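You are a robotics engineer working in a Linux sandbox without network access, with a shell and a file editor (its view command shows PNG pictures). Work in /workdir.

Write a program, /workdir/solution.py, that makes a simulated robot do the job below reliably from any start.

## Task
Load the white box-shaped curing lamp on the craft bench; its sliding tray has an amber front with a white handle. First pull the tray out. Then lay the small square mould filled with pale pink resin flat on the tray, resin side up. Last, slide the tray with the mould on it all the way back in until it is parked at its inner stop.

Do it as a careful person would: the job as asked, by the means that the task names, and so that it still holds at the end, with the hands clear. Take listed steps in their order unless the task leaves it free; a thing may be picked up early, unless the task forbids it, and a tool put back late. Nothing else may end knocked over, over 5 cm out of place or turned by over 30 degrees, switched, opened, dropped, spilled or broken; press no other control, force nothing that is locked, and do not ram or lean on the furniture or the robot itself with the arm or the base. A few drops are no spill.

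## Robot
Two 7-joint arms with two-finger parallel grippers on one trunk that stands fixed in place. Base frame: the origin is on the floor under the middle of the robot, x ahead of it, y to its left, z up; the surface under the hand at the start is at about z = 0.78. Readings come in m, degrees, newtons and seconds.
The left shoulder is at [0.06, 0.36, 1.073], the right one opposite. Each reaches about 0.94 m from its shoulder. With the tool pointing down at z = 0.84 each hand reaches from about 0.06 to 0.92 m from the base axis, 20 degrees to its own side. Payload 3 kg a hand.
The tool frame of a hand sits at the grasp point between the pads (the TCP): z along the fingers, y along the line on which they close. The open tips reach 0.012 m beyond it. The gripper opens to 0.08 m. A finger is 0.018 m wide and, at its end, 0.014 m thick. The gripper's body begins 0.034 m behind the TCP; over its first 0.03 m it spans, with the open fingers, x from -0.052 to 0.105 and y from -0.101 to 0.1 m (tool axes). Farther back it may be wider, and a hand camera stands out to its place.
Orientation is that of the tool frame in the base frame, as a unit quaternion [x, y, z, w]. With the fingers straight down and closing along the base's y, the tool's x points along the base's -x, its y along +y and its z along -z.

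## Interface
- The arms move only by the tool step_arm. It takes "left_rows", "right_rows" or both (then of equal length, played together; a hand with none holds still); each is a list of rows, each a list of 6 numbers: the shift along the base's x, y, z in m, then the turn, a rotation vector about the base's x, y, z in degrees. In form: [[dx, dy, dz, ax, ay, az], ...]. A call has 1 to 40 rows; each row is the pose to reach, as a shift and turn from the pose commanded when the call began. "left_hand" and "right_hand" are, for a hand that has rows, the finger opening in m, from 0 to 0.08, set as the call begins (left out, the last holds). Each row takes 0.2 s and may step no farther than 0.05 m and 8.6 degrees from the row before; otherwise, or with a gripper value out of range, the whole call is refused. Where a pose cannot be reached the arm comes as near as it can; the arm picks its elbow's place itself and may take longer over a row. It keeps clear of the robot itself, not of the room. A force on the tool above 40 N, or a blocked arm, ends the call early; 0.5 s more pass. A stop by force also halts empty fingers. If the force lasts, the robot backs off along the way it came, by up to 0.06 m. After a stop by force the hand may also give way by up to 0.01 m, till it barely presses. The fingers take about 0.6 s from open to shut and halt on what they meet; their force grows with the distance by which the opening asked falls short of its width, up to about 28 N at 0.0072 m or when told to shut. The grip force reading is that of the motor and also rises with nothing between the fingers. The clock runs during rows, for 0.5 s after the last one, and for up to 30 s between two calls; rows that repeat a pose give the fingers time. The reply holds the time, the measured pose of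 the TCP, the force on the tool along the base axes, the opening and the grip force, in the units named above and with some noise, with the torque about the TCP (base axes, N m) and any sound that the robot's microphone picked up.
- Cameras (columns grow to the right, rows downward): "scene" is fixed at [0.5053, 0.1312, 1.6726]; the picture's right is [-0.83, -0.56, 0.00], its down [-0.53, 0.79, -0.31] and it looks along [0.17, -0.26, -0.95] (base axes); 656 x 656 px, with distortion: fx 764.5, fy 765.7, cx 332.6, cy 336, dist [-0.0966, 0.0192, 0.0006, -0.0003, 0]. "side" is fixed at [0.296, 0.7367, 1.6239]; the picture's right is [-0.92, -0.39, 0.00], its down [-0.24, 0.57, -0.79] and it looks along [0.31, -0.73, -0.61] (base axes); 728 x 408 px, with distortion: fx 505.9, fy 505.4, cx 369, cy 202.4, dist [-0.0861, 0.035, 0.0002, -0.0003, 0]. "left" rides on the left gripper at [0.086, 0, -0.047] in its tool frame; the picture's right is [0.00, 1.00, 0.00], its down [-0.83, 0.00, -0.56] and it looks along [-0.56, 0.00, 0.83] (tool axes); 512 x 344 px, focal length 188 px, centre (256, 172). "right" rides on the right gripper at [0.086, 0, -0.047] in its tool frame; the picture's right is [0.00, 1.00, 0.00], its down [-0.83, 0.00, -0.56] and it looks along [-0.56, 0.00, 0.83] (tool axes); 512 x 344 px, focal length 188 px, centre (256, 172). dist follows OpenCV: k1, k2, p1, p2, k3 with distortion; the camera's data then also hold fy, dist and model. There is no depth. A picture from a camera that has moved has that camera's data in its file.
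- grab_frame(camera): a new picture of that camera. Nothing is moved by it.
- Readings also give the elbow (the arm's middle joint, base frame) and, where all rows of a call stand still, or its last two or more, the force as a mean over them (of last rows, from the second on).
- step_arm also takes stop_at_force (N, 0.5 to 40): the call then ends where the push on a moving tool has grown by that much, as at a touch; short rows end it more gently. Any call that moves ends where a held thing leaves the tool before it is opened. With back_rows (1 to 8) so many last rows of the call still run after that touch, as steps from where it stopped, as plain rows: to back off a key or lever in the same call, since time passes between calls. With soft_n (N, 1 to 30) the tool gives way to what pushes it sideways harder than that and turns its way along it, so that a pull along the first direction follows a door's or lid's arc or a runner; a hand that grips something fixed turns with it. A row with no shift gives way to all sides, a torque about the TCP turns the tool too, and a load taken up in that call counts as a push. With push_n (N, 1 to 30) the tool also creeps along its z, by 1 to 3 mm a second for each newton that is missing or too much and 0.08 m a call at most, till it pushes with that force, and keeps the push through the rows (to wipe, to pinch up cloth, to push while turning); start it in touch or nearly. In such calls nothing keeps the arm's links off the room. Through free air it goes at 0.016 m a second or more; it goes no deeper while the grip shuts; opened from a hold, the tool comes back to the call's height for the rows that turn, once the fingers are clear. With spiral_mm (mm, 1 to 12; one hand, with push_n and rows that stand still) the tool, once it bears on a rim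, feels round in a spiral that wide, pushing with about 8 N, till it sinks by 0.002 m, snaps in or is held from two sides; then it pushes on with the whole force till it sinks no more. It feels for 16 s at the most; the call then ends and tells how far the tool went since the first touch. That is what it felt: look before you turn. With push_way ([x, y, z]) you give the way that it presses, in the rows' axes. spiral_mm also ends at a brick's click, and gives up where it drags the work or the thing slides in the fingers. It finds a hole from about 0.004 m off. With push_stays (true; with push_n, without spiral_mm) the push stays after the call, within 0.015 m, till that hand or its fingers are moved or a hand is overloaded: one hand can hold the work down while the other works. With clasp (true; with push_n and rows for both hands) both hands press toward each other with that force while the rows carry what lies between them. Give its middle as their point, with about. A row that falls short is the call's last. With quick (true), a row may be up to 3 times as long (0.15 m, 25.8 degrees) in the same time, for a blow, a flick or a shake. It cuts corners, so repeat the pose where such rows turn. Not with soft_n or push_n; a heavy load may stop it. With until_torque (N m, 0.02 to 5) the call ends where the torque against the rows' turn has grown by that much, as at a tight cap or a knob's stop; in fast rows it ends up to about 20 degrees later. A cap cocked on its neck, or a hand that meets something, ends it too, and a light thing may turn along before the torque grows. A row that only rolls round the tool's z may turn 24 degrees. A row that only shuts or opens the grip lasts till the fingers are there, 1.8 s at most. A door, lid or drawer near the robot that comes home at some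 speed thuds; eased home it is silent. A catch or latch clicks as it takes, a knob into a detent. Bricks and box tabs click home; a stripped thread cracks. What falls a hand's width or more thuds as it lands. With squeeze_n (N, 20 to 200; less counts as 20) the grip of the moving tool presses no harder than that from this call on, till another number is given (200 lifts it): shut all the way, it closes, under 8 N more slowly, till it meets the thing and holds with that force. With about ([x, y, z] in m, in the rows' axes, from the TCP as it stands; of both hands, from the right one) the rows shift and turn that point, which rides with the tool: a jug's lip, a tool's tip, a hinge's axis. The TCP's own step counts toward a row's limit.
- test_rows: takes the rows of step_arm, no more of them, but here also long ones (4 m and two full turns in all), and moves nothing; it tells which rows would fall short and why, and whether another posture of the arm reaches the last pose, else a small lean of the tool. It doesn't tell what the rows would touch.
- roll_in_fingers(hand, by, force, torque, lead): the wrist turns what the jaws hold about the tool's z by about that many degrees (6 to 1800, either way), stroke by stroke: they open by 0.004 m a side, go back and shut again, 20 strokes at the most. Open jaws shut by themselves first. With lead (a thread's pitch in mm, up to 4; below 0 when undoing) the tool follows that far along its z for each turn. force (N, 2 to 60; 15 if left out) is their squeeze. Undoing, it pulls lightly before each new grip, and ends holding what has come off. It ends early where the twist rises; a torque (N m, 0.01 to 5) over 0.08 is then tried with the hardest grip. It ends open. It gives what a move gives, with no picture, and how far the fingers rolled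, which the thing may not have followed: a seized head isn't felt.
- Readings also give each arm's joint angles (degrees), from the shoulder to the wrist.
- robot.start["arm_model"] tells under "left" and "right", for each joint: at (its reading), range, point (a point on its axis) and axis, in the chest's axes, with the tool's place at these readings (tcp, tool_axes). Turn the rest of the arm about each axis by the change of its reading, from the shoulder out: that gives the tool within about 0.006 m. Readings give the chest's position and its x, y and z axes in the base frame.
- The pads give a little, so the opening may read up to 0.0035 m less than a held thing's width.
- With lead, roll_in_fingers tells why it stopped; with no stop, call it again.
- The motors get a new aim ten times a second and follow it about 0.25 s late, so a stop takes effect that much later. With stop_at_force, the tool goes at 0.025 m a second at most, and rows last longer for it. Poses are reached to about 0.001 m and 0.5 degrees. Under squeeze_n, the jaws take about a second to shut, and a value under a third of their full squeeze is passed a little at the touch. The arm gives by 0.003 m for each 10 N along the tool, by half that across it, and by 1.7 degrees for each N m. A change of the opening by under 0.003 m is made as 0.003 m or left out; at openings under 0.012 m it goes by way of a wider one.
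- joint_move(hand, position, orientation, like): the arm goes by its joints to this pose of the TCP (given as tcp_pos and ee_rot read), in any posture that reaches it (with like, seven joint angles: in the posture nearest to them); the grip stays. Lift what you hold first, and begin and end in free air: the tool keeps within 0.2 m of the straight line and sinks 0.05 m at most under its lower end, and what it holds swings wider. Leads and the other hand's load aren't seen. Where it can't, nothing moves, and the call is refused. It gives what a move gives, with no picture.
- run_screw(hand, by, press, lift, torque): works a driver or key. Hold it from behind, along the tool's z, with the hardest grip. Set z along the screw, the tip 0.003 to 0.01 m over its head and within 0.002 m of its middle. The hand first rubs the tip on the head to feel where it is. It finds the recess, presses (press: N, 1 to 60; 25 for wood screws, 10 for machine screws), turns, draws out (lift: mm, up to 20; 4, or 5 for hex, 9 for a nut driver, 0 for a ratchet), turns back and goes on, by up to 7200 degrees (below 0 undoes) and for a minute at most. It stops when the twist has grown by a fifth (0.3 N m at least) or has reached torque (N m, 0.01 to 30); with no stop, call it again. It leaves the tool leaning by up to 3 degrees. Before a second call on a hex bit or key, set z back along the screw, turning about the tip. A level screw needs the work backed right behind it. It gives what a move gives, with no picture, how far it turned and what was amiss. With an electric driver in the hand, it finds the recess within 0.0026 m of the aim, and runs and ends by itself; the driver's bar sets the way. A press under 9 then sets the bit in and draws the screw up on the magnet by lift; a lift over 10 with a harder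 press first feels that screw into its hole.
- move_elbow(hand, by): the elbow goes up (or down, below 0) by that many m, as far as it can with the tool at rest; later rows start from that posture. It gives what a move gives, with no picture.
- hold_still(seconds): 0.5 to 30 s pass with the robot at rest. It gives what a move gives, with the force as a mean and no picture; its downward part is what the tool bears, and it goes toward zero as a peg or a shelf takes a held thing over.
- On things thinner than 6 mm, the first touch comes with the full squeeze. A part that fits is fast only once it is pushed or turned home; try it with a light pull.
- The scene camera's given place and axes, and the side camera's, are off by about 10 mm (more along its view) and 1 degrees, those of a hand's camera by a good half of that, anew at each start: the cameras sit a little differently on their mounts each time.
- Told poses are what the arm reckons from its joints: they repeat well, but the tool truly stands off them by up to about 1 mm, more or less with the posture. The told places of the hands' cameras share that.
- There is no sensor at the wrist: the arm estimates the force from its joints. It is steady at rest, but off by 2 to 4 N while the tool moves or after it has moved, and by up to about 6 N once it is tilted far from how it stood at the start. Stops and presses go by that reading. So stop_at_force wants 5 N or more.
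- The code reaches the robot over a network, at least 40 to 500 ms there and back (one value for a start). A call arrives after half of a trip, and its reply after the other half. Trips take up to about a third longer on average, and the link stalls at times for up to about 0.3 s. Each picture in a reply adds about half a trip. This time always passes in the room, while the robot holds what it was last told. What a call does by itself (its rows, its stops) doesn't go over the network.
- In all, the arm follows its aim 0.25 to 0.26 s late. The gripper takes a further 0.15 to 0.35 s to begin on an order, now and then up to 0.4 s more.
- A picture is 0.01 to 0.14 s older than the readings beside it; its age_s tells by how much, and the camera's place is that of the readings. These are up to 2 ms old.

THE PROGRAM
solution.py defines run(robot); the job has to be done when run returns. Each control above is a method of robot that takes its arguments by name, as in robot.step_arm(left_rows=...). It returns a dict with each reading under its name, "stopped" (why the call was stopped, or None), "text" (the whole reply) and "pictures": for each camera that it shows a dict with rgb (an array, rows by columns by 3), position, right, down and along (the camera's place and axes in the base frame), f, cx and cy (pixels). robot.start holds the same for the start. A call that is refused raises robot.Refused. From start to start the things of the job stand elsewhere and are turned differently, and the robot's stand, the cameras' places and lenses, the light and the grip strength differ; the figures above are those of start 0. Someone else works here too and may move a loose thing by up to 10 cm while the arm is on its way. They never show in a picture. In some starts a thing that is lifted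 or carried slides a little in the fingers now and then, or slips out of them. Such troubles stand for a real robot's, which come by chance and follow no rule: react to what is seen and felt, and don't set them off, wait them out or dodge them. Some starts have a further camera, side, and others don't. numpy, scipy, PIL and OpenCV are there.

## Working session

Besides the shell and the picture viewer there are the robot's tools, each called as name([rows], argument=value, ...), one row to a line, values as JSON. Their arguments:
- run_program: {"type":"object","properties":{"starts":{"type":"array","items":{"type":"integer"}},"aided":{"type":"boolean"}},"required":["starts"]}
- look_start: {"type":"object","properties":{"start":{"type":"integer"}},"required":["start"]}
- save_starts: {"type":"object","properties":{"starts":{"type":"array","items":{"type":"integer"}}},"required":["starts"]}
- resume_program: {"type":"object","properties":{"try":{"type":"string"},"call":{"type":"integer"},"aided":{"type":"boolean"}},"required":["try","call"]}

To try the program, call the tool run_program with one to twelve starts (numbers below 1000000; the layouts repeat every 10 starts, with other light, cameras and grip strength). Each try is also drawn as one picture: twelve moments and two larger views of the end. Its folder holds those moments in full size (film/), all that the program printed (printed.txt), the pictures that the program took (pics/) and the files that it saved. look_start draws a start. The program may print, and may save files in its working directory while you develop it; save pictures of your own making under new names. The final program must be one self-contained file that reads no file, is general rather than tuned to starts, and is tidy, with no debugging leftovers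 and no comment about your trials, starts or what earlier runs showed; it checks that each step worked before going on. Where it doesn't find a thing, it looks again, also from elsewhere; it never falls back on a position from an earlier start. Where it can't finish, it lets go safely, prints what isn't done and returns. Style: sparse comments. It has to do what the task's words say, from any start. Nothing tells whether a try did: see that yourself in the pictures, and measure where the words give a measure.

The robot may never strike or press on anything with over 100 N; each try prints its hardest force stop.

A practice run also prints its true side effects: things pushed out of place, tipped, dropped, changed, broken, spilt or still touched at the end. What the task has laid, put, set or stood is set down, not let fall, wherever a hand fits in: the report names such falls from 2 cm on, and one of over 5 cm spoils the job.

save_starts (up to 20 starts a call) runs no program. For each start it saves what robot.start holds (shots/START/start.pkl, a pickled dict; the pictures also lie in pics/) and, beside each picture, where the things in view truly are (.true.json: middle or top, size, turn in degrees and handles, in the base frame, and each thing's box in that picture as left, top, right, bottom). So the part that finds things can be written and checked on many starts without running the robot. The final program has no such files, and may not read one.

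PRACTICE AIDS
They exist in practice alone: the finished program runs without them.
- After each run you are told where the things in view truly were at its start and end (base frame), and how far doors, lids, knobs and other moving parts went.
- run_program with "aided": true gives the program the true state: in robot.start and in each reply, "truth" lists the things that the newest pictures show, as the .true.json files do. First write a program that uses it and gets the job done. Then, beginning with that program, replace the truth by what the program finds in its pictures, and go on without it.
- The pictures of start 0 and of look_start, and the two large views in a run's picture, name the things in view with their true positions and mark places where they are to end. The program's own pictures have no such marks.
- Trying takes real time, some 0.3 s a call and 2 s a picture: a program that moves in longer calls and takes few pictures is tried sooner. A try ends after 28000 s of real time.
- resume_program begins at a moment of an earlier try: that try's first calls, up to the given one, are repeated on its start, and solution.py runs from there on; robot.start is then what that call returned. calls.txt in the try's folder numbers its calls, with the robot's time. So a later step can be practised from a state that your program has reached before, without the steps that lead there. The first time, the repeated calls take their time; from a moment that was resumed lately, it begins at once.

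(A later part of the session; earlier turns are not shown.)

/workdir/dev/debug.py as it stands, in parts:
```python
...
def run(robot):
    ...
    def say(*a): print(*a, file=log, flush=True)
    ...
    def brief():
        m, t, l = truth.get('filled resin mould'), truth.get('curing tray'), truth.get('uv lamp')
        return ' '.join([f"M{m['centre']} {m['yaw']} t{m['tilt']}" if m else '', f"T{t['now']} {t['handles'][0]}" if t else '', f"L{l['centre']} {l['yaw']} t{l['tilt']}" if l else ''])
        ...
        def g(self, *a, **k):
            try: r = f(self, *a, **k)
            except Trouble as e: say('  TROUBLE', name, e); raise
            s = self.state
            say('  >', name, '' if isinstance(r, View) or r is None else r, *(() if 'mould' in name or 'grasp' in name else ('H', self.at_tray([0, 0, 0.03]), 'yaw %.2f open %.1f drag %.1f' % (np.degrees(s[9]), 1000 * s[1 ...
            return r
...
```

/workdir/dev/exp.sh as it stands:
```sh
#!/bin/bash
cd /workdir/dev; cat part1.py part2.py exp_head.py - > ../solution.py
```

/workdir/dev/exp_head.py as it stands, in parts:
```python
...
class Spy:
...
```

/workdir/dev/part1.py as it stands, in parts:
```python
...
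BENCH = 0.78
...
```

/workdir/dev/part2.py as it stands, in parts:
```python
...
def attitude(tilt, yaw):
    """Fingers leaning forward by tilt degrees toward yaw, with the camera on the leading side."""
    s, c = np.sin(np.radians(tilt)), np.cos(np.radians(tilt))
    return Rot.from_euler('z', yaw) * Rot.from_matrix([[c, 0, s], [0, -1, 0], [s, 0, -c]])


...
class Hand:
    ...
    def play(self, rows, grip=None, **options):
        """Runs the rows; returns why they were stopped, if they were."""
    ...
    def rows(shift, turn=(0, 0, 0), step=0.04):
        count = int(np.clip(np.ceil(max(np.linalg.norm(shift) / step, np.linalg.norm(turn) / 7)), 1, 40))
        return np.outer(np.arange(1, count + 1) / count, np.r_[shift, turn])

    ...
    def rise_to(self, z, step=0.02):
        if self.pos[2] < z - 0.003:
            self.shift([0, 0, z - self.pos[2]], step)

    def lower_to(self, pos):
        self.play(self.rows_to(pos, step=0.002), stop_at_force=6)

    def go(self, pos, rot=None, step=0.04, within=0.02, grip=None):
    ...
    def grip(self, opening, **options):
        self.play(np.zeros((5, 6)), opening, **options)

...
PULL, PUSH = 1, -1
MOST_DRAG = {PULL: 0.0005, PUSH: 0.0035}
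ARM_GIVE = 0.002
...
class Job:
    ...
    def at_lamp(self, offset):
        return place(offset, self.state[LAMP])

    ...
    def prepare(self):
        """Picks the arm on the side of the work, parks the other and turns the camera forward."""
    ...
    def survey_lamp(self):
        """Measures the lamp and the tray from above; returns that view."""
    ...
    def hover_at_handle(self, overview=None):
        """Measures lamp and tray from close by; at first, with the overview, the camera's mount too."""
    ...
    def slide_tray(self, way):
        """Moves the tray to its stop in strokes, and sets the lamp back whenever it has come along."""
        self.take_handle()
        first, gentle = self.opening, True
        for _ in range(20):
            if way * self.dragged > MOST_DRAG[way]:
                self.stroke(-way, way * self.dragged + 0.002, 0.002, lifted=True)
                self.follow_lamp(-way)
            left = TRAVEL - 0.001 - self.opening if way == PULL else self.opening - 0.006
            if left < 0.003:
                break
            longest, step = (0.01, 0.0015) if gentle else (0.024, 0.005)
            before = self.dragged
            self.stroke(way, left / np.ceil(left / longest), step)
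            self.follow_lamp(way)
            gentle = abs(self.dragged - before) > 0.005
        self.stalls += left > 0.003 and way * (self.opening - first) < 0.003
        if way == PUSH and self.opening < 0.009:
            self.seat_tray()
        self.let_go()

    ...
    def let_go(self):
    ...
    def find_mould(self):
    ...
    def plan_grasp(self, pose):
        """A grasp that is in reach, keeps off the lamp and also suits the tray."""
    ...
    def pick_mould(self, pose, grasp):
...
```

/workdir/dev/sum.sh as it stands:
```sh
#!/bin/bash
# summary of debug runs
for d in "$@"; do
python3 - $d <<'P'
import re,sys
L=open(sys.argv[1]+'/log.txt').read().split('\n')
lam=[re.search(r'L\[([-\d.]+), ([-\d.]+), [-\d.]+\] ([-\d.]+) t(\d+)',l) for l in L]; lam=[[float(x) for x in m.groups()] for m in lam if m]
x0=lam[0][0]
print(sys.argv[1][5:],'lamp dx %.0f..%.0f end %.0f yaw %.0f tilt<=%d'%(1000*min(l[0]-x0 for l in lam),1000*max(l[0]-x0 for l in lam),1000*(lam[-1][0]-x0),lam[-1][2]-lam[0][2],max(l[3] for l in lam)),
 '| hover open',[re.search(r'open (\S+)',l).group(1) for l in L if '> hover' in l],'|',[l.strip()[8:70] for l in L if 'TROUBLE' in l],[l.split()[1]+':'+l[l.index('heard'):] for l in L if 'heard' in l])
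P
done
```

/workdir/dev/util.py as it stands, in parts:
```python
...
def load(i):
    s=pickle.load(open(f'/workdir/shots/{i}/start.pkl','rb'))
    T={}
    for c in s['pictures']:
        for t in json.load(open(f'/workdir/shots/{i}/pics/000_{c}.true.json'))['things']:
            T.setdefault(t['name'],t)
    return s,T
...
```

```bash
cd /workdir && python3 - <<'P'
s=open('dev/part2.py').read()
s=s.replace("way * self.dragged + 0.002, 0.002, lifted=True","way * self.dragged + 0.0005, 0.002, lifted=True").replace("MOST_DRAG = {PULL: 0.0005,","MOST_DRAG = {PULL: 0.0008,")
open('dev/part2.py','w').write(s)
import json,glob
for k in range(10):
    for f in glob.glob(f'shots/{k}/pics/*.true.json'):
        d=json.load(open(f)); d=d if isinstance(d,list) else d.get('things',d)
        m=[t for t in d if t['name']=='filled resin mould']; t=[t for t in d if t['name']=='curing tray']
        if m and t: print(k,m[0]['centre'],m[0]['yaw'],t[0]['centre']); break
P
cat > dev/stage.py <<'E'


_debug_run = run
def run(robot):
    m = [t for t in robot.start['truth'] if t['name'] == 'filled resin mould'][0]['centre']
    case = min(CASES, key=lambda c: np.hypot(c[0] - m[0], c[1] - m[1]))[2]
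    print('case', case)
    start = dict(robot.start)
    if 'to' in case:
        j = Job(robot); h0 = {s: (h.pos.copy(), h.rot) for s, h in j.hands.items()}
        j.prepare(); j.hover_at_handle(j.survey_lamp())
        if case.get('open'): j.slide_tray(PULL); j.hover_at_handle(j.survey_lamp())
        for _ in range(3):
            try:
                pose = j.find_mould(); g = j.plan_grasp(pose); j.pick_mould(pose, g); break
            except Trouble as e: print('staging', e)
        x, y, z, turn = case['to']; h = j.hand; rot = attitude(g.tilt, j.yaw + np.radians(turn))
        h.rise_to(j.bench + 0.1)
        h.go(j.at_lamp([x, y, 0.1]), rot, 0.02); h.go(j.at_lamp([x, y, z + 0.03]), rot, 0.015); h.lower_to(j.at_lamp([x, y, z - 0.001 - j.in_hand[2]]))
        j.let_go(); h.rise_to(j.bench + 0.2)
        h.go(np.array([0.55, 0.25 * h.sign, BENCH + 0.24]), attitude(0, h.sign * np.pi / 2), grip=0.08); h.go(*h0[h.side])
        start = dict(robot.step_arm(right_rows=[[0] * 6])); start['pictures'] = {c: robot.grab_frame(camera=c)['pictures'][c] for c in robot.start['pictures']}
    if case.get('blank'):
        start['pictures'] = {c: dict(p, rgb=np.zeros_like(p['rgb'])) for c, p in start['pictures'].items()}
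    if case.get('left'):
        global SPLIT; SPLIT = -1
    class W:
        Refused = robot.Refused
        step_arm, test_rows = staticmethod(robot.step_arm), staticmethod(robot.test_rows)
        def grab_frame(s, camera):
            r = robot.grab_frame(camera=camera)
            if case.get('blank') and camera in ('scene', 'side'): r['pictures'][camera] = dict(r['pictures'][camera], rgb=np.zeros_like(r['pictures'][camera]['rgb']))
            return r
    W.start = start
    _debug_run(W())
E
cat > dev/stage.sh <<'E'
#!/bin/bash
cd /workdir/dev; { cat part1.py; sed 's/middle > 0.06/middle > SPLIT/' part2.py; cat debug.py stage.py; echo "SPLIT = 0.06"; cat; } > ../solution.py
python3 -c "import sys; sys.path.insert(0,'/workdir'); import solution"
E
chmod +x dev/stage.sh
```

```text
0 [0.625, -0.04, 0.785] -98.0 [0.944, -0.05, 0.797]
1 [0.574, -0.22, 0.785] -136.0 [0.894, -0.1, 0.797]
2 [0.58, -0.082, 0.785] -47.0 [0.894, 0.0, 0.797]
3 [0.46, -0.019, 0.785] 148.0 [0.894, -0.05, 0.797]
4 [0.463, -0.143, 0.785] -78.0 [0.894, -0.05, 0.797]
5 [0.605, -0.101, 0.785] 58.0 [0.894, -0.05, 0.797]
6 [0.565, -0.213, 0.785] 93.0 [0.894, -0.1, 0.797]
7 [0.465, -0.121, 0.785] -124.0 [0.894, -0.1, 0.797]
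8 [0.554, -0.043, 0.785] -21.0 [0.944, -0.05, 0.797]
9 [0.545, -0.102, 0.785] 113.0 [0.894, 0.0, 0.797]
```

```bash
cd /workdir && python3 - <<'P'
s=open('dev/stage.py').read()
s=s.replace("    if case.get('left'):","""    if case.get('offset'):
        lay, done = Job.lay_mould, []
        def off(self, tilt):
            if not done: self.in_hand = self.in_hand + case['offset']; done.append(1)
            return lay(self, tilt)
        Job.lay_mould = off
    if case.get('left'):""")
open('dev/stage.py','w').write(s)
P
dev/stage.sh <<'E'
CASES = [(0.605, -0.101, dict(to=(-0.15, -0.02, 0, 20))), (0.58, -0.082, dict(left=1)), (0.625, -0.04, dict(to=(-0.19, 0, 0, 40))),
         (0.574, -0.22, dict(to=(-0.09, -0.11, 0, 10))), (0.46, -0.019, dict(blank=1)), (0.463, -0.143, dict(offset=[0, 0.042, 0])), (0.465, -0.121, dict(to=(-0.33, 0.2, 0, 30)))]
E
```

```text
(no output)
```

run_program(starts=[15,12,10,11,13,14,17], aided=true)

```text
start 15: the program crashed; ended at 39 s after 23 calls; force stops 0; side effects: none; picture: runs/026_start15/film.png
truly, at the start (base frame, m): curing tray middle [0.894, -0.05, 0.797], slid to 0.0 (shut 0.0, open 0.115); filled resin mould middle [0.605, -0.101, 0.785], turned 58.0 degrees; rubber stamp middle [0.645, -0.36, 0.812], turned -112.0 degrees; brooch middle [0.642, -0.27, 0.785], turned -90.0 degrees; label roll middle [0.638, 0.32, 0.805], turned -90.0 degrees; heart bead board middle [0.652, 0.175, 0.783], turned -76.0 degrees; bangle middle [0.69, -0.2, 0.786], turned -90.0 degrees; label roll middle [0.688, 0.268, 0.805], turned -90.0 degrees; ink pad middle [0.73, -0.38, 0.787], turned -81.0 degrees; spent label roll middle [0.648, 0.388, 0.805], turned -90.0 degrees; fish bead board middle [0.672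, 0.075, 0.783], turned -109.0 degrees; ultrasonic cleaner start button middle [0.814, -0.328, 0.828], slid to -0.0 (shut 0.0, open 0.002); order card middle [0.69, -0.5, 0.78], turned -90.0 degrees; heat press heat dial middle [0.782, 0.176, 0.838], turned to 0.0 degrees (shut 0.0, open 180.0); heat press switch middle [0.774, 0.315, 0.83], turned to -0.0 degrees (shut 0.0, open 20.0); ultrasonic cleaner lid middle [0.894, -0.3, 0.869], turned to -0.0 degrees (shut 0.0, open 100.0)
truly, at the end (base frame, m): curing tray middle [0.894, -0.05, 0.797], slid to 0.0 (shut 0.0, open 0.115); filled resin mould middle [0.704, -0.072, 0.785], turned 102.0 degrees; bangle middle [0.69, -0.2, 0.786], turned -90.0 degrees; fish bead board middle [0.672, 0.075, 0.783], turned -109.0 degrees; uv lamp start button middle [0.895, -0.095, 0.865], slid to -0.0 (shut 0.0, open 0.002); brooch middle [0.642, -0.27, 0.785], turned -90.0 degrees; uv lamp middle [0.935, -0.05, 0.822], turned -90.0 degrees; heat press heat dial middle [0.782, 0.176, 0.838], turned to 0.0 degrees (shut 0.0, open 180.0); heart bead board middle [0.652, 0.175, 0.783], turned -76.0 degrees; ultrasonic cleaner start button middle [0.814, -0.328, 0.828], slid to -0.0 (shut 0.0, open 0.002); ultrasonic cleaner lid middle [0.894, -0.3, 0.869], turned to -0.0 degrees (shut 0.0, open 100.0); ultrasonic cleaner middle [0.89, -0.3, 0.823], turned -90.0 degrees; rubber stamp middle [0.645, -0.36, 0.812], turned -112.0 degrees; ink pad middle [0.73, -0.38, 0.787], turned -81.0 degrees; spent label roll middle [0.648, 0.388, 0.805], turned -90.0 degrees; label roll middle [0.688, 0.268, 0.805], turned -90.0 degrees
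truly, parts that move: curing tray slides from 0 (shut) to 115 (open) mm: 0 at the start, 0 to 0 on the way, 0 at the end; ultrasonic cleaner start button slides from 0 (shut) to 2 (open) mm: -0 at the start, -0 to -0 on the way, -0 at the end; heat press heat dial turns from 0 (shut) to 180 (open) degrees: 0 at the start, 0 to 0 on the way, 0 at the end; heat press switch turns from 0 (shut) to 20 (open) degrees: -0 at the start, -0 to -0 on the way, -0 at the end; ultrasonic cleaner lid turns from 0 (shut) to 100 (open) degrees: -0 at the start, -0 to -0 on the way, -0 at the end; uv lamp start button slides from 0 (shut) to 2 (open) mm: -0 at the start, -0 to -0 on the way, -0 at the end
case {'to': (-0.15, -0.02, 0, 20)}
Traceback (most recent call last):
  File "solution.py", line 1039, in run
    h.go(j.at_lamp([x, y, 0.1]), rot, 0.02); h.go(j.at_lamp([x, y, z + 0.03]), rot, 0.015); h.lower_to(j.at_lamp([x, y, z - 0.001 - j.in_hand[2]]))
    ~~~~^^^^^^^^^^^^^^^^^^^^^^^^^^^^^^^^^^^
  File "solution.py", line 451, in go
    self.move(self.rows_to(pos, rot, step), grip)
    ~~~~~~~~~^^^^^^^^^^^^^^^^^^^^^^^^^^^^^^^^^^^^
  File "solution.py", line 428, in move
    raise Trouble(stopped)
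<run_path>.Trouble: stopped in row 8 (right hand): the held thing left the tool; the commanded pose is now the measured one

start 12: the program ran to its end; ended at 489 s after 546 calls; force stops 0; side effects: resin mould tipped; resin mould doesn't lie flat; picture: runs/026_start12/film.png
truly, at the start (base frame, m): curing tray middle [0.894, 0.0, 0.797], slid to 0.0 (shut 0.0, open 0.115); filled resin mould middle [0.58, -0.082, 0.785], turned -47.0 degrees; rubber stamp middle [0.645, -0.31, 0.812], turned -112.0 degrees; brooch middle [0.642, -0.22, 0.785], turned -90.0 degrees; ink pad middle [0.73, -0.33, 0.787], turned -81.0 degrees; heart bead board middle [0.652, 0.225, 0.783], turned -76.0 degrees; order card middle [0.69, -0.45, 0.78], turned -90.0 degrees; fish bead board middle [0.672, 0.125, 0.783], turned -109.0 degrees; ultrasonic cleaner start button middle [0.814, -0.278, 0.828], slid to -0.0 (shut 0.0, open 0.002); label roll middle [0.688, 0.318, 0.805], turned -90.0 degrees; label roll middle [0.638, 0.37, 0.805], turned -90.0 degrees; bangle middle [0.69, -0.15, 0.786], turned -90.0 degrees; heat press heat dial middle [0.782, 0.226, 0.838], turned to 0.0 degrees (shut 0.0, open 180.0); calculator clear key middle [0.639, -0.567, 0.798], slid to -0.0 (shut 0.0, open 0.002); calculator one key middle [0.666, -0.567, 0.798], slid to -0.0 (shut 0.0, open 0.002); calculator four key middle [0.693, -0.567, 0.798], slid to -0.0 (shut 0.0, open 0.002)
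truly, at the end (base frame, m): curing tray middle [0.781, 0.002, 0.797], slid to 0.1124 (shut 0.0, open 0.115); filled resin mould middle [0.659, 0.074, 0.789], turned 152.0 degrees; curing tray bed top [0.802, 0.002, 0.789], turned -91.0 degrees; rubber stamp middle [0.645, -0.31, 0.812], turned -112.0 degrees; calculator clear key middle [0.639, -0.567, 0.798], slid to -0.0 (shut 0.0, open 0.002); calculator zero key middle [0.639, -0.596, 0.798], slid to -0.0 (shut 0.0, open 0.002); calculator one key middle [0.666, -0.567, 0.798], slid to -0.0 (shut 0.0, open 0.002); order card middle [0.69, -0.45, 0.78], turned -90.0 degrees; calculator two key middle [0.666, -0.596, 0.798], slid to -0.0 (shut 0.0, open 0.002); calculator equals key middle [0.639, -0.625, 0.798], slid to -0.0 (shut 0.0, open 0.002); calculator four key middle [0.693, -0.567, 0.798], slid to -0.0 (shut 0.0, open 0.002); brooch middle [0.642, -0.22, 0.785], turned -90.0 degrees; calculator three key middle [0.666, -0.625, 0.798], slid to -0.0 (shut 0.0, open 0.002); calculator five key middle [0.693, -0.596, 0.798], slid to -0.0 (shut 0.0, open 0.002); calculator plus key middle [0.639, -0.654, 0.798], slid to -0.0 (shut 0.0, open 0.002); ink pad middle [0.73, -0.33, 0.787], turned -81.0 degrees
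truly, parts that move: curing tray slides from 0 (shut) to 115 (open) mm: 0 at the start, 0 to 112.5 on the way, 112.4 at the end; ultrasonic cleaner start button slides from 0 (shut) to 2 (open) mm: -0 at the start, -0 to -0 on the way, -0 at the end; heat press heat dial turns from 0 (shut) to 180 (open) degrees: 0 at the start, 0 to 0 on the way, 0 at the end; calculator clear key slides from 0 (shut) to 2 (open) mm: -0 at the start, -0 to -0 on the way, -0 at the end; calculator one key slides from 0 (shut) to 2 (open) mm: -0 at the start, -0 to -0 on the way, -0 at the end; calculator four key slides from 0 (shut) to 2 (open) mm: -0 at the start, -0 to -0 on the way, -0 at the end; calculator zero key slides from 0 (shut) to 2 (open) mm: -0 at the start, -0 to -0 on the way, -0 at the end; calculator two key slides from 0 (shut) to 2 (open) mm: -0 at the start, -0 to -0 on the way, -0 at the end
case {'left': 1}
Setback: stopped in row 1 (left hand): the held thing left the tool; the commanded pose is now the measured one
Setback: stopped in row 6 (left hand): the held thing left the tool; the commanded pose is now the measured one
Setback: the mould was not found
Setback: the mould was not found
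Setback: the mould was not found
Setback: the mould was not found
Setback: the mould was not found
Setback: the mould was not found
Setback: the mould was not found
Setback: the mould was not found
Setback: the mould was not found
Setback: the mould was not found
Setback: the mould was not found
Setback: the mould was not found
Setback: the mould was not found
Not done: lay the mould on the tray; slide the tray back in.

start 10: the program ran to its end; ended at 285 s after 191 calls; force stops 0; side effects: none; picture: runs/026_start10/film.png
truly, at the start (base frame, m): curing tray middle [0.944, -0.05, 0.797], slid to 0.0 (shut 0.0, open 0.115); filled resin mould middle [0.625, -0.04, 0.785], turned -98.0 degrees; rubber stamp middle [0.695, -0.36, 0.812], turned -112.0 degrees; brooch middle [0.692, -0.27, 0.785], turned -90.0 degrees; label roll middle [0.738, 0.268, 0.805], turned -90.0 degrees; heart bead board middle [0.702, 0.175, 0.783], turned -76.0 degrees; label roll middle [0.688, 0.32, 0.805], turned -90.0 degrees; bangle middle [0.74, -0.2, 0.786], turned -90.0 degrees; heat press heat dial middle [0.832, 0.176, 0.838], turned to 0.0 degrees (shut 0.0, open 180.0); fish bead board middle [0.722, 0.075, 0.783], turned -109.0 degrees; ink pad middle [0.78, -0.38, 0.787], turned -81.0 degrees; spent label roll middle [0.698, 0.388, 0.805], turned -90.0 degrees; heat press switch middle [0.824, 0.315, 0.83], turned to -0.0 degrees (shut 0.0, open 20.0); order card middle [0.74, -0.5, 0.78], turned -90.0 degrees; ultrasonic cleaner start button middle [0.864, -0.328, 0.828], slid to -0.0 (shut 0.0, open 0.002); pin back middle [0.71, 0.475, 0.786], turned -90.0 degrees
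truly, at the end (base frame, m): curing tray middle [0.947, -0.049, 0.797], slid to 0.0 (shut 0.0, open 0.115); filled resin mould middle [0.987, -0.051, 0.794], turned -2.0 degrees; fish bead board middle [0.722, 0.075, 0.783], turned -109.0 degrees; uv lamp start button middle [0.947, -0.094, 0.865], slid to -0.0 (shut 0.0, open 0.002); bangle middle [0.74, -0.2, 0.786], turned -90.0 degrees; heat press heat dial middle [0.832, 0.176, 0.838], turned to 0.0 degrees (shut 0.0, open 180.0); heart bead board middle [0.702, 0.175, 0.783], turned -76.0 degrees; uv lamp middle [0.988, -0.05, 0.822], turned -91.0 degrees; brooch middle [0.692, -0.27, 0.785], turned -90.0 degrees; ultrasonic cleaner start button middle [0.864, -0.328, 0.828], slid to -0.0 (shut 0.0, open 0.002); ultrasonic cleaner lid middle [0.944, -0.3, 0.869], turned to -0.0 degrees (shut 0.0, open 100.0); label roll middle [0.738, 0.268, 0.805], turned -90.0 degrees; rubber stamp middle [0.695, -0.36, 0.812], turned -112.0 degrees; ultrasonic cleaner middle [0.94, -0.3, 0.823], turned -90.0 degrees; spent label roll middle [0.698, 0.388, 0.805], turned -90.0 degrees; label roll middle [0.688, 0.32, 0.805], turned -90.0 degrees
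truly, parts that move: curing tray slides from 0 (shut) to 115 (open) mm: 0 at the start, 0 to 112.7 on the way, 0 at the end; heat press heat dial turns from 0 (shut) to 180 (open) degrees: 0 at the start, 0 to 0 on the way, 0 at the end; heat press switch turns from 0 (shut) to 20 (open) degrees: -0 at the start, -0 to -0 on the way, -0 at the end; ultrasonic cleaner start button slides from 0 (shut) to 2 (open) mm: -0 at the start, -0 to -0 on the way, -0 at the end; calculator clear key slides from 0 (shut) to 2 (open) mm: -0 at the start, -0 to -0 on the way, -0 at the end; calculator one key slides from 0 (shut) to 2 (open) mm: -0 at the start, -0 to -0 on the way, -0 at the end; ultrasonic cleaner lid turns from 0 (shut) to 100 (open) degrees: -0 at the start, -0 to -0 on the way, -0 at the end; calculator four key slides from 0 (shut) to 2 (open) mm: -0 at the start, -0 to -0 on the way, -0 at the end
case {'to': (-0.19, 0, 0, 40)}
Done.

start 11: the program ran to its end; ended at 277 s after 198 calls; force stops 0; side effects: none; picture: runs/026_start11/film.png
truly, at the start (base frame, m): curing tray middle [0.894, -0.1, 0.797], slid to 0.0 (shut 0.0, open 0.115); filled resin mould middle [0.574, -0.22, 0.785], turned -136.0 degrees; heart bead board middle [0.652, 0.125, 0.783], turned -76.0 degrees; fish bead board middle [0.672, 0.025, 0.783], turned -109.0 degrees; rubber stamp middle [0.645, -0.41, 0.812], turned -112.0 degrees; label roll middle [0.638, 0.27, 0.805], turned -90.0 degrees; label roll middle [0.688, 0.218, 0.805], turned -90.0 degrees; brooch middle [0.642, -0.32, 0.785], turned -90.0 degrees; ink pad middle [0.73, -0.43, 0.787], turned -81.0 degrees; heat press heat dial middle [0.782, 0.126, 0.838], turned to 0.0 degrees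 (shut 0.0, open 180.0); bangle middle [0.69, -0.25, 0.786], turned -90.0 degrees; order card middle [0.69, -0.55, 0.78], turned -90.0 degrees; ultrasonic cleaner start button middle [0.814, -0.378, 0.828], slid to -0.0 (shut 0.0, open 0.002); spent label roll middle [0.648, 0.338, 0.805], turned -90.0 degrees; heat press switch middle [0.774, 0.265, 0.83], turned to -0.0 degrees (shut 0.0, open 20.0); calculator clear key middle [0.639, -0.667, 0.798], slid to -0.0 (shut 0.0, open 0.002)
truly, at the end (base frame, m): curing tray middle [0.895, -0.1, 0.797], slid to 0.0 (shut 0.0, open 0.115); filled resin mould middle [0.928, -0.101, 0.794], turned -90.0 degrees; fish bead board middle [0.672, 0.025, 0.783], turned -109.0 degrees; uv lamp start button middle [0.896, -0.145, 0.865], slid to -0.0 (shut 0.0, open 0.002); bangle middle [0.69, -0.25, 0.786], turned -90.0 degrees; heat press heat dial middle [0.782, 0.126, 0.838], turned to 0.0 degrees (shut 0.0, open 180.0); heart bead board middle [0.652, 0.125, 0.783], turned -76.0 degrees; uv lamp middle [0.936, -0.1, 0.822], turned -91.0 degrees; brooch middle [0.642, -0.32, 0.785], turned -90.0 degrees; ultrasonic cleaner start button middle [0.814, -0.378, 0.828], slid to -0.0 (shut 0.0, open 0.002); ultrasonic cleaner lid middle [0.894, -0.35, 0.869], turned to -0.0 degrees (shut 0.0, open 100.0); spent label roll middle [0.648, 0.338, 0.805], turned -90.0 degrees; label roll middle [0.688, 0.218, 0.805], turned -90.0 degrees; press lever middle [0.783, 0.53, 0.996], turned to -0.0 degrees (shut 0.0, open 32.0); pin back middle [0.66, 0.425, 0.786], turned -90.0 degrees; rubber stamp middle [0.645, -0.41, 0.812], turned -112.0 degrees
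truly, parts that move: curing tray slides from 0 (shut) to 115 (open) mm: 0 at the start, 0 to 113.2 on the way, 0 at the end; heat press heat dial turns from 0 (shut) to 180 (open) degrees: 0 at the start, 0 to 0 on the way, 0 at the end; ultrasonic cleaner start button slides from 0 (shut) to 2 (open) mm: -0 at the start, -0 to -0 on the way, -0 at the end; heat press switch turns from 0 (shut) to 20 (open) degrees: -0 at the start, -0 to -0 on the way, -0 at the end; calculator clear key slides from 0 (shut) to 2 (open) mm: -0 at the start, -0 to -0 on the way, -0 at the end; ultrasonic cleaner lid turns from 0 (shut) to 100 (open) degrees: -0 at the start, -0 to -0 on the way, -0 at the end; uv lamp start button slides from 0 (shut) to 2 (open) mm: -0 at the start, -0 to -0 on the way, -0 at the end; press lever turns from 0 (shut) to 32 (open) degrees: -0 at the start, -0 to -0 on the way, -0 at the end
case {'to': (-0.09, -0.11, 0, 10)}
staging the mould is not where it was
Done.

start 13: the program ran to its end; ended at 109 s after 83 calls; force stops 0; side effects: none; picture: runs/026_start13/film.png
truly, at the start (base frame, m): curing tray middle [0.894, -0.05, 0.797], slid to 0.0 (shut 0.0, open 0.115); filled resin mould middle [0.46, -0.019, 0.785], turned 148.0 degrees; curing tray bed top [0.915, -0.05, 0.789], turned -90.0 degrees; heart bead board middle [0.652, 0.175, 0.783], turned -76.0 degrees; rubber stamp middle [0.645, -0.36, 0.812], turned -112.0 degrees; label roll middle [0.638, 0.32, 0.805], turned -90.0 degrees; label roll middle [0.688, 0.268, 0.805], turned -90.0 degrees; brooch middle [0.642, -0.27, 0.785], turned -90.0 degrees; fish bead board middle [0.672, 0.075, 0.783], turned -109.0 degrees; spent label roll middle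 [0.648, 0.388, 0.805], turned -90.0 degrees; ink pad middle [0.73, -0.38, 0.787], turned -81.0 degrees; heat press heat dial middle [0.782, 0.176, 0.838], turned to 0.0 degrees (shut 0.0, open 180.0); bangle middle [0.69, -0.2, 0.786], turned -90.0 degrees; ultrasonic cleaner start button middle [0.814, -0.328, 0.828], slid to -0.0 (shut 0.0, open 0.002); heat press switch middle [0.774, 0.315, 0.83], turned to -0.0 degrees (shut 0.0, open 20.0); order card middle [0.69, -0.5, 0.78], turned -90.0 degrees
truly, at the end (base frame, m): curing tray middle [0.894, -0.05, 0.797], slid to 0.0 (shut 0.0, open 0.115); filled resin mould middle [0.927, -0.05, 0.794], turned 180.0 degrees; curing tray bed top [0.915, -0.05, 0.789], turned -91.0 degrees; fish bead board middle [0.672, 0.075, 0.783], turned -109.0 degrees; uv lamp start button middle [0.894, -0.095, 0.865], slid to -0.0 (shut 0.0, open 0.002); bangle middle [0.69, -0.2, 0.786], turned -90.0 degrees; heat press heat dial middle [0.782, 0.176, 0.838], turned to 0.0 degrees (shut 0.0, open 180.0); uv lamp middle [0.935, -0.05, 0.822], turned -91.0 degrees; heart bead board middle [0.652, 0.175, 0.783], turned -76.0 degrees; brooch middle [0.642, -0.27, 0.785], turned -90.0 degrees; spent label roll middle [0.648, 0.388, 0.805], turned -90.0 degrees; ultrasonic cleaner start button middle [0.814, -0.328, 0.828], slid to -0.0 (shut 0.0, open 0.002); ultrasonic cleaner lid middle [0.894, -0.3, 0.869], turned to -0.0 degrees (shut 0.0, open 100.0); label roll middle [0.638, 0.32, 0.805], turned -90.0 degrees; label roll middle [0.688, 0.268, 0.805], turned -90.0 degrees; rubber stamp middle [0.645, -0.36, 0.812], turned -112.0 degrees
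truly, parts that move: curing tray slides from 0 (shut) to 115 (open) mm: 0 at the start, 0 to 113.8 on the way, 0 at the end; heat press heat dial turns from 0 (shut) to 180 (open) degrees: 0 at the start, 0 to 0 on the way, 0 at the end; ultrasonic cleaner start button slides from 0 (shut) to 2 (open) mm: -0 at the start, -0 to -0 on the way, -0 at the end; heat press switch turns from 0 (shut) to 20 (open) degrees: -0 at the start, -0 to -0 on the way, -0 at the end; ultrasonic cleaner lid turns from 0 (shut) to 100 (open) degrees: -0 at the start, -0 to -0 on the way, -0 at the end; calculator clear key slides from 0 (shut) to 2 (open) mm: -0 at the start, -0 to -0 on the way, -0 at the end; uv lamp start button slides from 0 (shut) to 2 (open) mm: -0 at the start, -0 to -0 on the way, -0 at the end; press lever turns from 0 (shut) to 32 (open) degrees: -0 at the start, -0 to -0 on the way, -0 at the end
case {'blank': 1}
Done.

start 14: the program ran to its end; ended at 155 s after 99 calls; force stops 0; side effects: none; picture: runs/026_start14/film.png
truly, at the start (base frame, m): curing tray middle [0.894, -0.05, 0.797], slid to 0.0 (shut 0.0, open 0.115); filled resin mould middle [0.463, -0.143, 0.785], turned -78.0 degrees; rubber stamp middle [0.645, -0.36, 0.812], turned -112.0 degrees; brooch middle [0.642, -0.27, 0.785], turned -90.0 degrees; heat press heat dial middle [0.782, 0.176, 0.838], turned to 0.0 degrees (shut 0.0, open 180.0); bangle middle [0.69, -0.2, 0.786], turned -90.0 degrees; heart bead board middle [0.652, 0.175, 0.783], turned -76.0 degrees; fish bead board middle [0.672, 0.075, 0.783], turned -109.0 degrees; label roll middle [0.688, 0.268, 0.805], turned -90.0 degrees; ink pad middle [0.73, -0.38, 0.787], turned -81.0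 degrees; ultrasonic cleaner start button middle [0.814, -0.328, 0.828], slid to -0.0 (shut 0.0, open 0.002); label roll middle [0.638, 0.32, 0.805], turned -90.0 degrees; heat press switch middle [0.774, 0.315, 0.83], turned to -0.0 degrees (shut 0.0, open 20.0); ultrasonic cleaner lid middle [0.894, -0.3, 0.869], turned to -0.0 degrees (shut 0.0, open 100.0); order card middle [0.69, -0.5, 0.78], turned -90.0 degrees; spent label roll middle [0.648, 0.388, 0.805], turned -90.0 degrees
truly, at the end (base frame, m): curing tray middle [0.895, -0.051, 0.797], slid to 0.0 (shut 0.0, open 0.115); filled resin mould middle [0.929, -0.052, 0.794], turned -91.0 degrees; fish bead board middle [0.672, 0.075, 0.783], turned -109.0 degrees; uv lamp start button middle [0.895, -0.096, 0.865], slid to -0.0 (shut 0.0, open 0.002); bangle middle [0.69, -0.2, 0.786], turned -90.0 degrees; heat press heat dial middle [0.782, 0.176, 0.838], turned to 0.0 degrees (shut 0.0, open 180.0); brooch middle [0.642, -0.27, 0.785], turned -90.0 degrees; uv lamp middle [0.936, -0.052, 0.822], turned -91.0 degrees; heart bead board middle [0.652, 0.175, 0.783], turned -76.0 degrees; spent label roll middle [0.648, 0.388, 0.805], turned -90.0 degrees; ultrasonic cleaner start button middle [0.814, -0.328, 0.828], slid to -0.0 (shut 0.0, open 0.002); ultrasonic cleaner lid middle [0.894, -0.3, 0.869], turned to -0.0 degrees (shut 0.0, open 100.0); label roll middle [0.638, 0.32, 0.805], turned -90.0 degrees; rubber stamp middle [0.645, -0.36, 0.812], turned -112.0 degrees; label roll middle [0.688, 0.268, 0.805], turned -90.0 degrees; ultrasonic cleaner middle [0.89, -0.3, 0.823], turned -90.0 degrees
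truly, parts that move: curing tray slides from 0 (shut) to 115 (open) mm: 0 at the start, 0 to 112.1 on the way, 0 at the end; heat press heat dial turns from 0 (shut) to 180 (open) degrees: 0 at the start, 0 to 0 on the way, 0 at the end; ultrasonic cleaner start button slides from 0 (shut) to 2 (open) mm: -0 at the start, -0 to -0 on the way, -0 at the end; heat press switch turns from 0 (shut) to 20 (open) degrees: -0 at the start, -0 to -0 on the way, -0 at the end; ultrasonic cleaner lid turns from 0 (shut) to 100 (open) degrees: -0 at the start, -0 to -0 on the way, -0 at the end; uv lamp start button slides from 0 (shut) to 2 (open) mm: -0 at the start, -0 to -0 on the way, -0 at the end; press lever turns from 0 (shut) to 32 (open) degrees: -0 at the start, -0 to -0 on the way, -0 at the end
case {'offset': [0, 0.042, 0]}
Done.

start 17: the program ran to its end; ended at 206 s after 112 calls; force stops 0; side effects: none; picture: runs/026_start17/film.png
truly, at the start (base frame, m): curing tray middle [0.894, -0.1, 0.797], slid to 0.0 (shut 0.0, open 0.115); filled resin mould middle [0.465, -0.121, 0.785], turned -124.0 degrees; heart bead board middle [0.652, 0.125, 0.783], turned -76.0 degrees; fish bead board middle [0.672, 0.025, 0.783], turned -109.0 degrees; label roll middle [0.638, 0.27, 0.805], turned -90.0 degrees; label roll middle [0.688, 0.218, 0.805], turned -90.0 degrees; brooch middle [0.642, -0.32, 0.785], turned -90.0 degrees; rubber stamp middle [0.645, -0.41, 0.812], turned -112.0 degrees; bangle middle [0.69, -0.25, 0.786], turned -90.0 degrees; heat press heat dial middle [0.782, 0.126, 0.838], turned to 0.0 degrees (shut 0.0, open 180.0); spent label roll middle [0.648, 0.338, 0.805], turned -90.0 degrees; heat press switch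 middle [0.774, 0.265, 0.83], turned to -0.0 degrees (shut 0.0, open 20.0); ink pad middle [0.73, -0.43, 0.787], turned -81.0 degrees; ultrasonic cleaner start button middle [0.814, -0.378, 0.828], slid to -0.0 (shut 0.0, open 0.002); ultrasonic cleaner lid middle [0.894, -0.35, 0.869], turned to -0.0 degrees (shut 0.0, open 100.0); pin back middle [0.66, 0.425, 0.786], turned -90.0 degrees
truly, at the end (base frame, m): curing tray middle [0.895, -0.099, 0.797], slid to 0.0 (shut 0.0, open 0.115); filled resin mould middle [0.928, -0.1, 0.794], turned -91.0 degrees; fish bead board middle [0.672, 0.025, 0.783], turned -109.0 degrees; uv lamp start button middle [0.895, -0.144, 0.865], slid to -0.0 (shut 0.0, open 0.002); bangle middle [0.69, -0.25, 0.786], turned -90.0 degrees; heat press heat dial middle [0.782, 0.126, 0.838], turned to 0.0 degrees (shut 0.0, open 180.0); heart bead board middle [0.652, 0.125, 0.783], turned -76.0 degrees; uv lamp middle [0.936, -0.099, 0.822], turned -91.0 degrees; brooch middle [0.642, -0.32, 0.785], turned -90.0 degrees; ultrasonic cleaner start button middle [0.814, -0.378, 0.828], slid to -0.0 (shut 0.0, open 0.002); ultrasonic cleaner lid middle [0.894, -0.35, 0.869], turned to -0.0 degrees (shut 0.0, open 100.0); spent label roll middle [0.648, 0.338, 0.805], turned -90.0 degrees; label roll middle [0.688, 0.218, 0.805], turned -90.0 degrees; press lever middle [0.783, 0.53, 0.996], turned to -0.0 degrees (shut 0.0, open 32.0); pin back middle [0.66, 0.425, 0.786], turned -90.0 degrees; rubber stamp middle [0.645, -0.41, 0.812], turned -112.0 degrees
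truly, parts that move: curing tray slides from 0 (shut) to 115 (open) mm: 0 at the start, 0 to 113.2 on the way, 0 at the end; heat press heat dial turns from 0 (shut) to 180 (open) degrees: 0 at the start, 0 to 0 on the way, 0 at the end; heat press switch turns from 0 (shut) to 20 (open) degrees: -0 at the start, -0 to -0 on the way, -0 at the end; ultrasonic cleaner start button slides from 0 (shut) to 2 (open) mm: -0 at the start, -0 to -0 on the way, -0 at the end; ultrasonic cleaner lid turns from 0 (shut) to 100 (open) degrees: -0 at the start, -0 to -0 on the way, -0 at the end; press lever turns from 0 (shut) to 32 (open) degrees: -0 at the start, -0 to -0 on the way, -0 at the end; uv lamp start button slides from 0 (shut) to 2 (open) mm: -0 at the start, -0 to -0 on the way, -0 at the end
case {'to': (-0.33, 0.2, 0, 30)}
Done.
```

```bash
cd /workdir && dev/sum.sh runs/026*
```

```text
026_start10 lamp dx -1..3 end 3 yaw -1 tilt<=0 | hover open ['0.2', '112.5', '112.5', '0.2', '112.8', '112.7', '0.0'] | [] ['stroke:heard: thud']
026_start11 lamp dx -1..2 end 1 yaw -1 tilt<=0 | hover open ['0.2', '113.2', '113.1', '0.0', '113.0', '113.1', '0.3'] | [] []
026_start12 lamp dx 0..1 end 0 yaw -1 tilt<=0 | hover open ['0.4', '112.5', '112.7', '112.5', '112.5', '112.7', '112.5', '112.5', '112.3', '112.5', '112.4', '112.3', '112.5', '112.5', '112.5', '112.5'] | [] []
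026_start13 lamp dx -1..0 end 0 yaw -1 tilt<=0 | hover open ['0.6', '113.6', '113.5', '1.2'] | [] []
026_start14 lamp dx -1..3 end 1 yaw -1 tilt<=0 | hover open ['0.3', '112.2', '112.1', '112.2', '0.3'] | [] []
026_start17 lamp dx -1..1 end 1 yaw -1 tilt<=0 | hover open ['0.3', '112.4', '112.4', '0.3'] | [] []Traceback (most recent call last):
  File "<stdin>", line 2, in <module>
FileNotFoundError: [Errno 2] No such file or directory: 'runs/026_start15/log.txt'
```

```bash
cd /workdir && awk '{t=$1+0; if (t>0) T=t; if (T>44 && T<125) print}' runs/026_start12/log.txt | grep -v "test\|shot\|survey\|hover\|take_h" | sed 's/T0\.[0-9]* \[[^]]*\]//; s/L\[.*\] -9[0-9.]* t[0-9]//; s/F \[[^]]*\]//; s/,//g' | cut -c1-170 | head -60
```

```text
45.0 pick_mould [0.5482 -0.1119 0.8658]  g 0.0799 M[0.58 -0.082 0.785] -47.0 t0   
  > measure_mould (array([ 0.5801 -0.081   0.7801 -0.8259]) True)
46.3 pick_mould [0.5839 -0.0779 0.8271]  g 0.0799 M[0.58 -0.082 0.785] -47.0 t0   
  > measure_mould (array([ 0.5799 -0.0813  0.7801 -0.8298]) True)
47.8 pick_mould [0.5836 -0.078 0.8103]  g 0.0679 M[0.58 -0.082 0.785] -47.0 t0   
49.8 lower_to [0.5837 -0.0779 0.7968]  g 0.0679 M[0.58 -0.082 0.785] -47.0 t0   
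52.4 grip [0.5837 -0.0778 0.7968]  g 0.0468 M[0.58 -0.082 0.786] -47.0 t0   
53.5 rise_to [0.5836 -0.0774 0.8164]  g 0.0403 M[0.58 -0.081 0.785] -48.0 t0   
54.0 carry [0.5855 -0.0752 0.8165]  g 0.0314 M[0.58 -0.081 0.785] -48.0 t0   stopped in row 1 (left hand): the held thing left the tool; the commanded pose is now the mea
56.0 grip [0.5855 -0.0751 0.8164]  g 0.0677 M[0.58 -0.081 0.785] -48.0 t0   
57.4 let_go [0.585 -0.0756 0.877]  g 0.0677 M[0.58 -0.081 0.785] -48.0 t0   
58.2 rise_to [0.585 -0.0755 0.8796]  g 0.0677 M[0.58 -0.081 0.785] -48.0 t0   
  > measure_mould (array([ 0.8484 -0.0237  0.7891 -0.3486]) False)
  > mould_on_tray 
  > measure_mould (None False)
  > mould_on_tray 
63.1 views [0.6889 0.0238 0.8786]  g 0.0797 M[0.58 -0.081 0.785] -48.0 t0   
  > measure_mould (None False)
  > mould_on_tray 
64.3 views [0.7487 0.0034 0.8906]  g 0.0797 M[0.58 -0.081 0.785] -48.0 t0   
  > measure_mould (None False)
  > mould_on_tray 
65.2 rise_to [0.7496 0.0032 0.9092]  g 0.0797 M[0.58 -0.081 0.785] -48.0 t0   
67.0 find_mould [0.5349 -0.0737 0.9515]  g 0.0797 M[0.58 -0.081 0.785] -48.0 t0   
  > measure_mould (array([ 0.58   -0.0808  0.7801  0.7447]) True)
  > plan_grasp Grasp(tilt=20 yaw=np.float64(0.7447452452251171) lead=0.0050000000000000044)
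69.5 pick_mould [0.547 -0.1122 0.8656]  g 0.0797 M[0.58 -0.081 0.785] -48.0 t0   
  > measure_mould (array([ 0.5798 -0.0802  0.7801  0.7411]) True)
70.6 pick_mould [0.5843 -0.0765 0.8272]  g 0.0797 M[0.58 -0.081 0.785] -48.0 t0   
  > measure_mould (array([ 0.5796 -0.0805  0.7801  0.7387]) True)
72.1 pick_mould [0.5827 -0.0772 0.8102]  g 0.0674 M[0.58 -0.081 0.785] -48.0 t0   
74.1 lower_to [0.5832 -0.0772 0.7967]  g 0.0674 M[0.58 -0.081 0.785] -48.0 t0   
76.4 grip [0.5833 -0.0773 0.7969]  g 0.0468 M[0.579 -0.081 0.786] -48.0 t0   
77.6 rise_to [0.5838 -0.0775 0.8167]  g 0.0468 M[0.58 -0.081 0.805] -48.0 t0   
79.7 carry [0.6638 0.0043 0.8168]  g 0.0468 M[0.658 0.004 0.806] -90.0 t1   
81.4 carry [0.7306 0.0043 0.8677]  g 0.0396 M[0.659 0.074 0.789] 152.0 t173   stopped in row 6 (left hand): the held thing left the tool; the commanded pose is now the me
83.4 grip [0.7302 0.0039 0.8674]  g 0.0684 M[0.659 0.074 0.789] 152.0 t173   
84.7 let_go [0.7304 0.0044 0.928]  g 0.0684 M[0.659 0.074 0.789] 152.0 t173   
  > measure_mould (None False)
  > mould_on_tray 
  > measure_mould (None False)
  > mould_on_tray 
88.8 views [0.6894 0.025 0.8798]  g 0.0799 M[0.659 0.074 0.789] 152.0 t173   
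  > measure_mould (array([ 0.8506 -0.0289  0.7891  0.6379]) False)
  > mould_on_tray 
90.0 views [0.7493 0.0028 0.8912]  g 0.0799 M[0.659 0.074 0.789] 152.0 t173   
  > measure_mould (None False)
  > mould_on_tray 
91.0 rise_to [0.7495 0.0034 0.9088]  g 0.0799 M[0.659 0.074 0.789] 152.0 t173   
92.3 find_mould [0.6807 0.0054 0.9497]  g 0.0799 M[0.659 0.074 0.789] 152.0 t173   
  > measure_mould (None False)
  > measure_mould (None False)
  > measure_mould (None False)
95.6 find_mould [0.2526 0.0507 0.99]  g 0.0799 M[0.659 0.074 0.789] 152.0 t173   
  > measure_mould (None False)
  > measure_mould (None False)
  > measure_mould (None False)
98.6 find_mould [0.5995 0.0793 1.0317]  g 0.0799 M[0.659 0.074 0.789] 152.0 t173   
  > measure_mould (None False)
  > measure_mould (None False)
```

View /workdir/runs/026_start12/film.png

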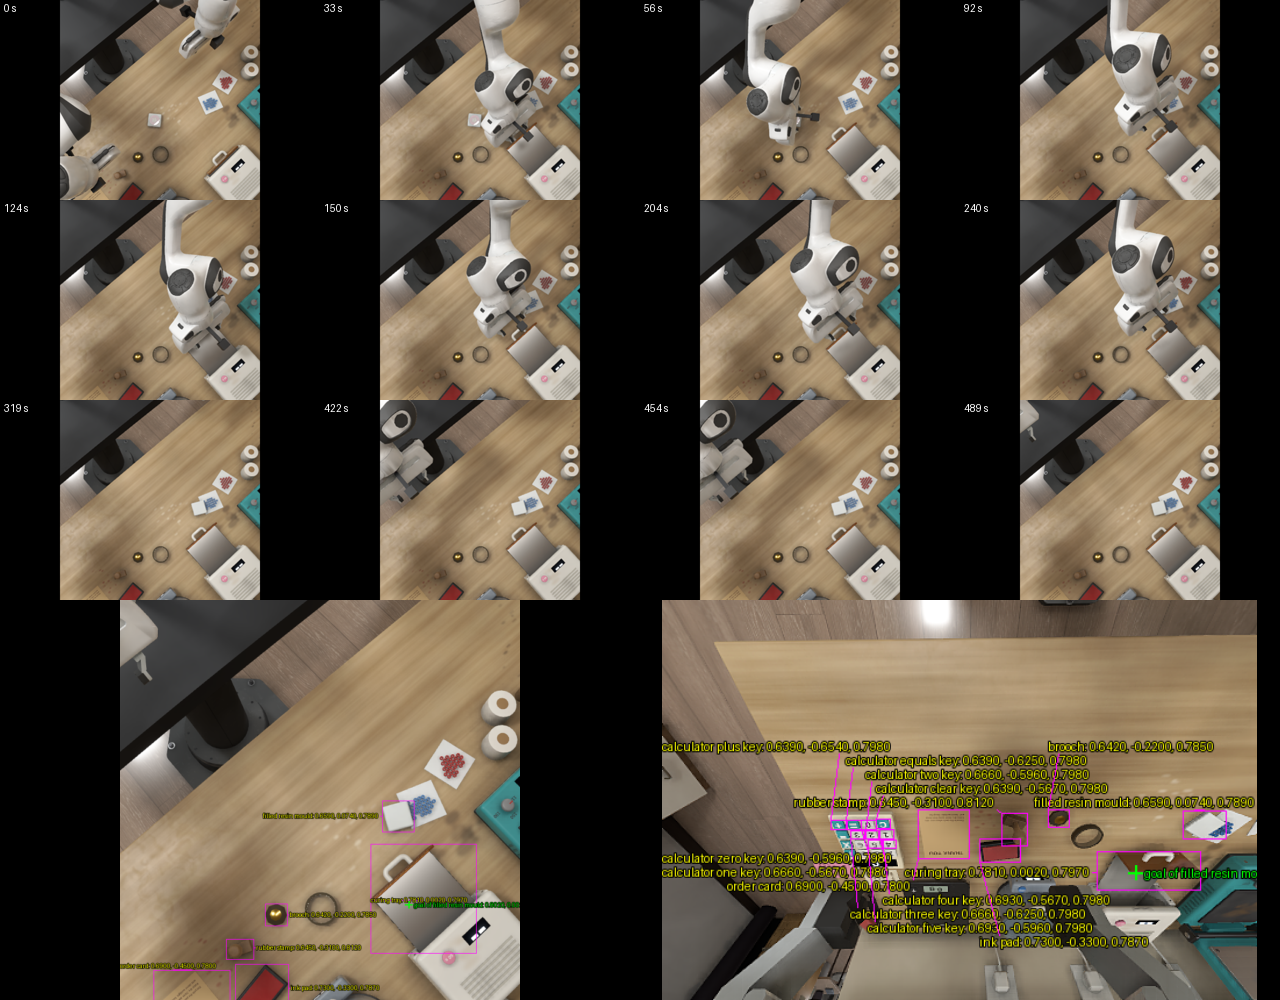

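```bash
cd /workdir && echo "runs with a mould grip:"; grep -l "lay_mould\|carry\|pick_mould" runs/*/log.txt | sed 's/runs\///; s/\/log.txt//' | tr '\n' ' '; echo; echo slips:; grep -H "left the tool\|slipped" runs/*/log.txt runs/*/printed.txt | grep -v TROUBLE | sed 's/runs\///; s/T0\.[0-9]* \[[^]]*\]//; s/L\[.*\] -9[0-9.]* t[0-9]//; s/F \[[^]]*\]//; s/,//g' | cut -c1-150; grep -n "" runs/026_start12/calls.txt | sed -n '34,46p' | cut -c1-140
```

```text
runs with a mould grip:
007_start20 007_start23 008_start21 008_start22 008_start24 008_start25 008_start26 008_start27 008_start28 008_start29 010_start28 010_start29 011_start12 011_start3 011_start5 011_start8 012_start28 012_start5 012_start9 013_start28 013_start5 023_start28 023_start29 023_start3 023_start8 025_start28 025_start3 026_start10 026_start11 026_start12 026_start13 026_start14 026_start17 
slips:
008_start21/log.txt:54.6 carry [0.6225 -0.1529 0.8169]  g 0.0271 M[0.592 -0.191 0.785] -128.0 t0  L[0.934 -0.1 0.822] -90.0 stopped in row 5 (right ha
026_start12/log.txt:54.0 carry [0.5855 -0.0752 0.8165]  g 0.0314 M[0.58 -0.081 0.785] -48.0 t0   stopped in row 1 (left hand): the held thing left the
026_start12/log.txt:81.4 carry [0.7306 0.0043 0.8677]  g 0.0396 M[0.659 0.074 0.789] 152.0 t173   stopped in row 6 (left hand): the held thing left th
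008_start21/printed.txt:Trying again: stopped in row 5 (right hand): the held thing left the tool; the commanded pose is now the measured one
011_start5/printed.txt:Setback: the handle slipped from the fingers
026_start12/printed.txt:Setback: stopped in row 1 (left hand): the held thing left the tool; the commanded pose is now the measured one
026_start12/printed.txt:Setback: stopped in row 6 (left hand): the held thing left the tool; the commanded pose is now the measured one
026_start15/printed.txt:<run_path>.Trouble: stopped in row 8 (right hand): the held thing left the tool; the commanded pose is now the measured one
34:34 43.0 s test_rows
35:35 43.1 s test_rows
36:36 45.0 s step_arm
37:37 45.1 s grab_frame
38:38 46.3 s step_arm
39:39 46.4 s grab_frame
40:40 47.8 s step_arm
41:41 49.8 s step_arm
42:42 52.4 s step_arm
43:43 53.5 s step_arm
44:44 54.0 s step_arm
45:45 56.0 s step_arm
46:46 57.4 s step_arm
```

```bash
cd /workdir && dev/exp.sh <<'E'
def run(robot):
    s = Spy(robot); h = Hand(s, 'left')
    def show(tag, st=None):
        m = s.T['filled resin mould']; s.say(tag, s.last['clock'], h.pos, 'g', h.gap, s.last['left_finger_force'], m['centre'], m['yaw'], m['tilt'], (st or '')[:50])
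    h.grip(0.0, squeeze_n=200); show('grip')
    for by in ([0, 0, 0.007], [0, 0, 0.007], [0, 0, 0.007], [0.04, 0.04, 0], [-0.04, -0.04, 0], [0.04, 0.04, 0], [-0.04, -0.04, 0]):
        st = h.play(h.rows(by, step=0.02)); show('move', st)
        if st: break
E
```

```text
(no output)
```

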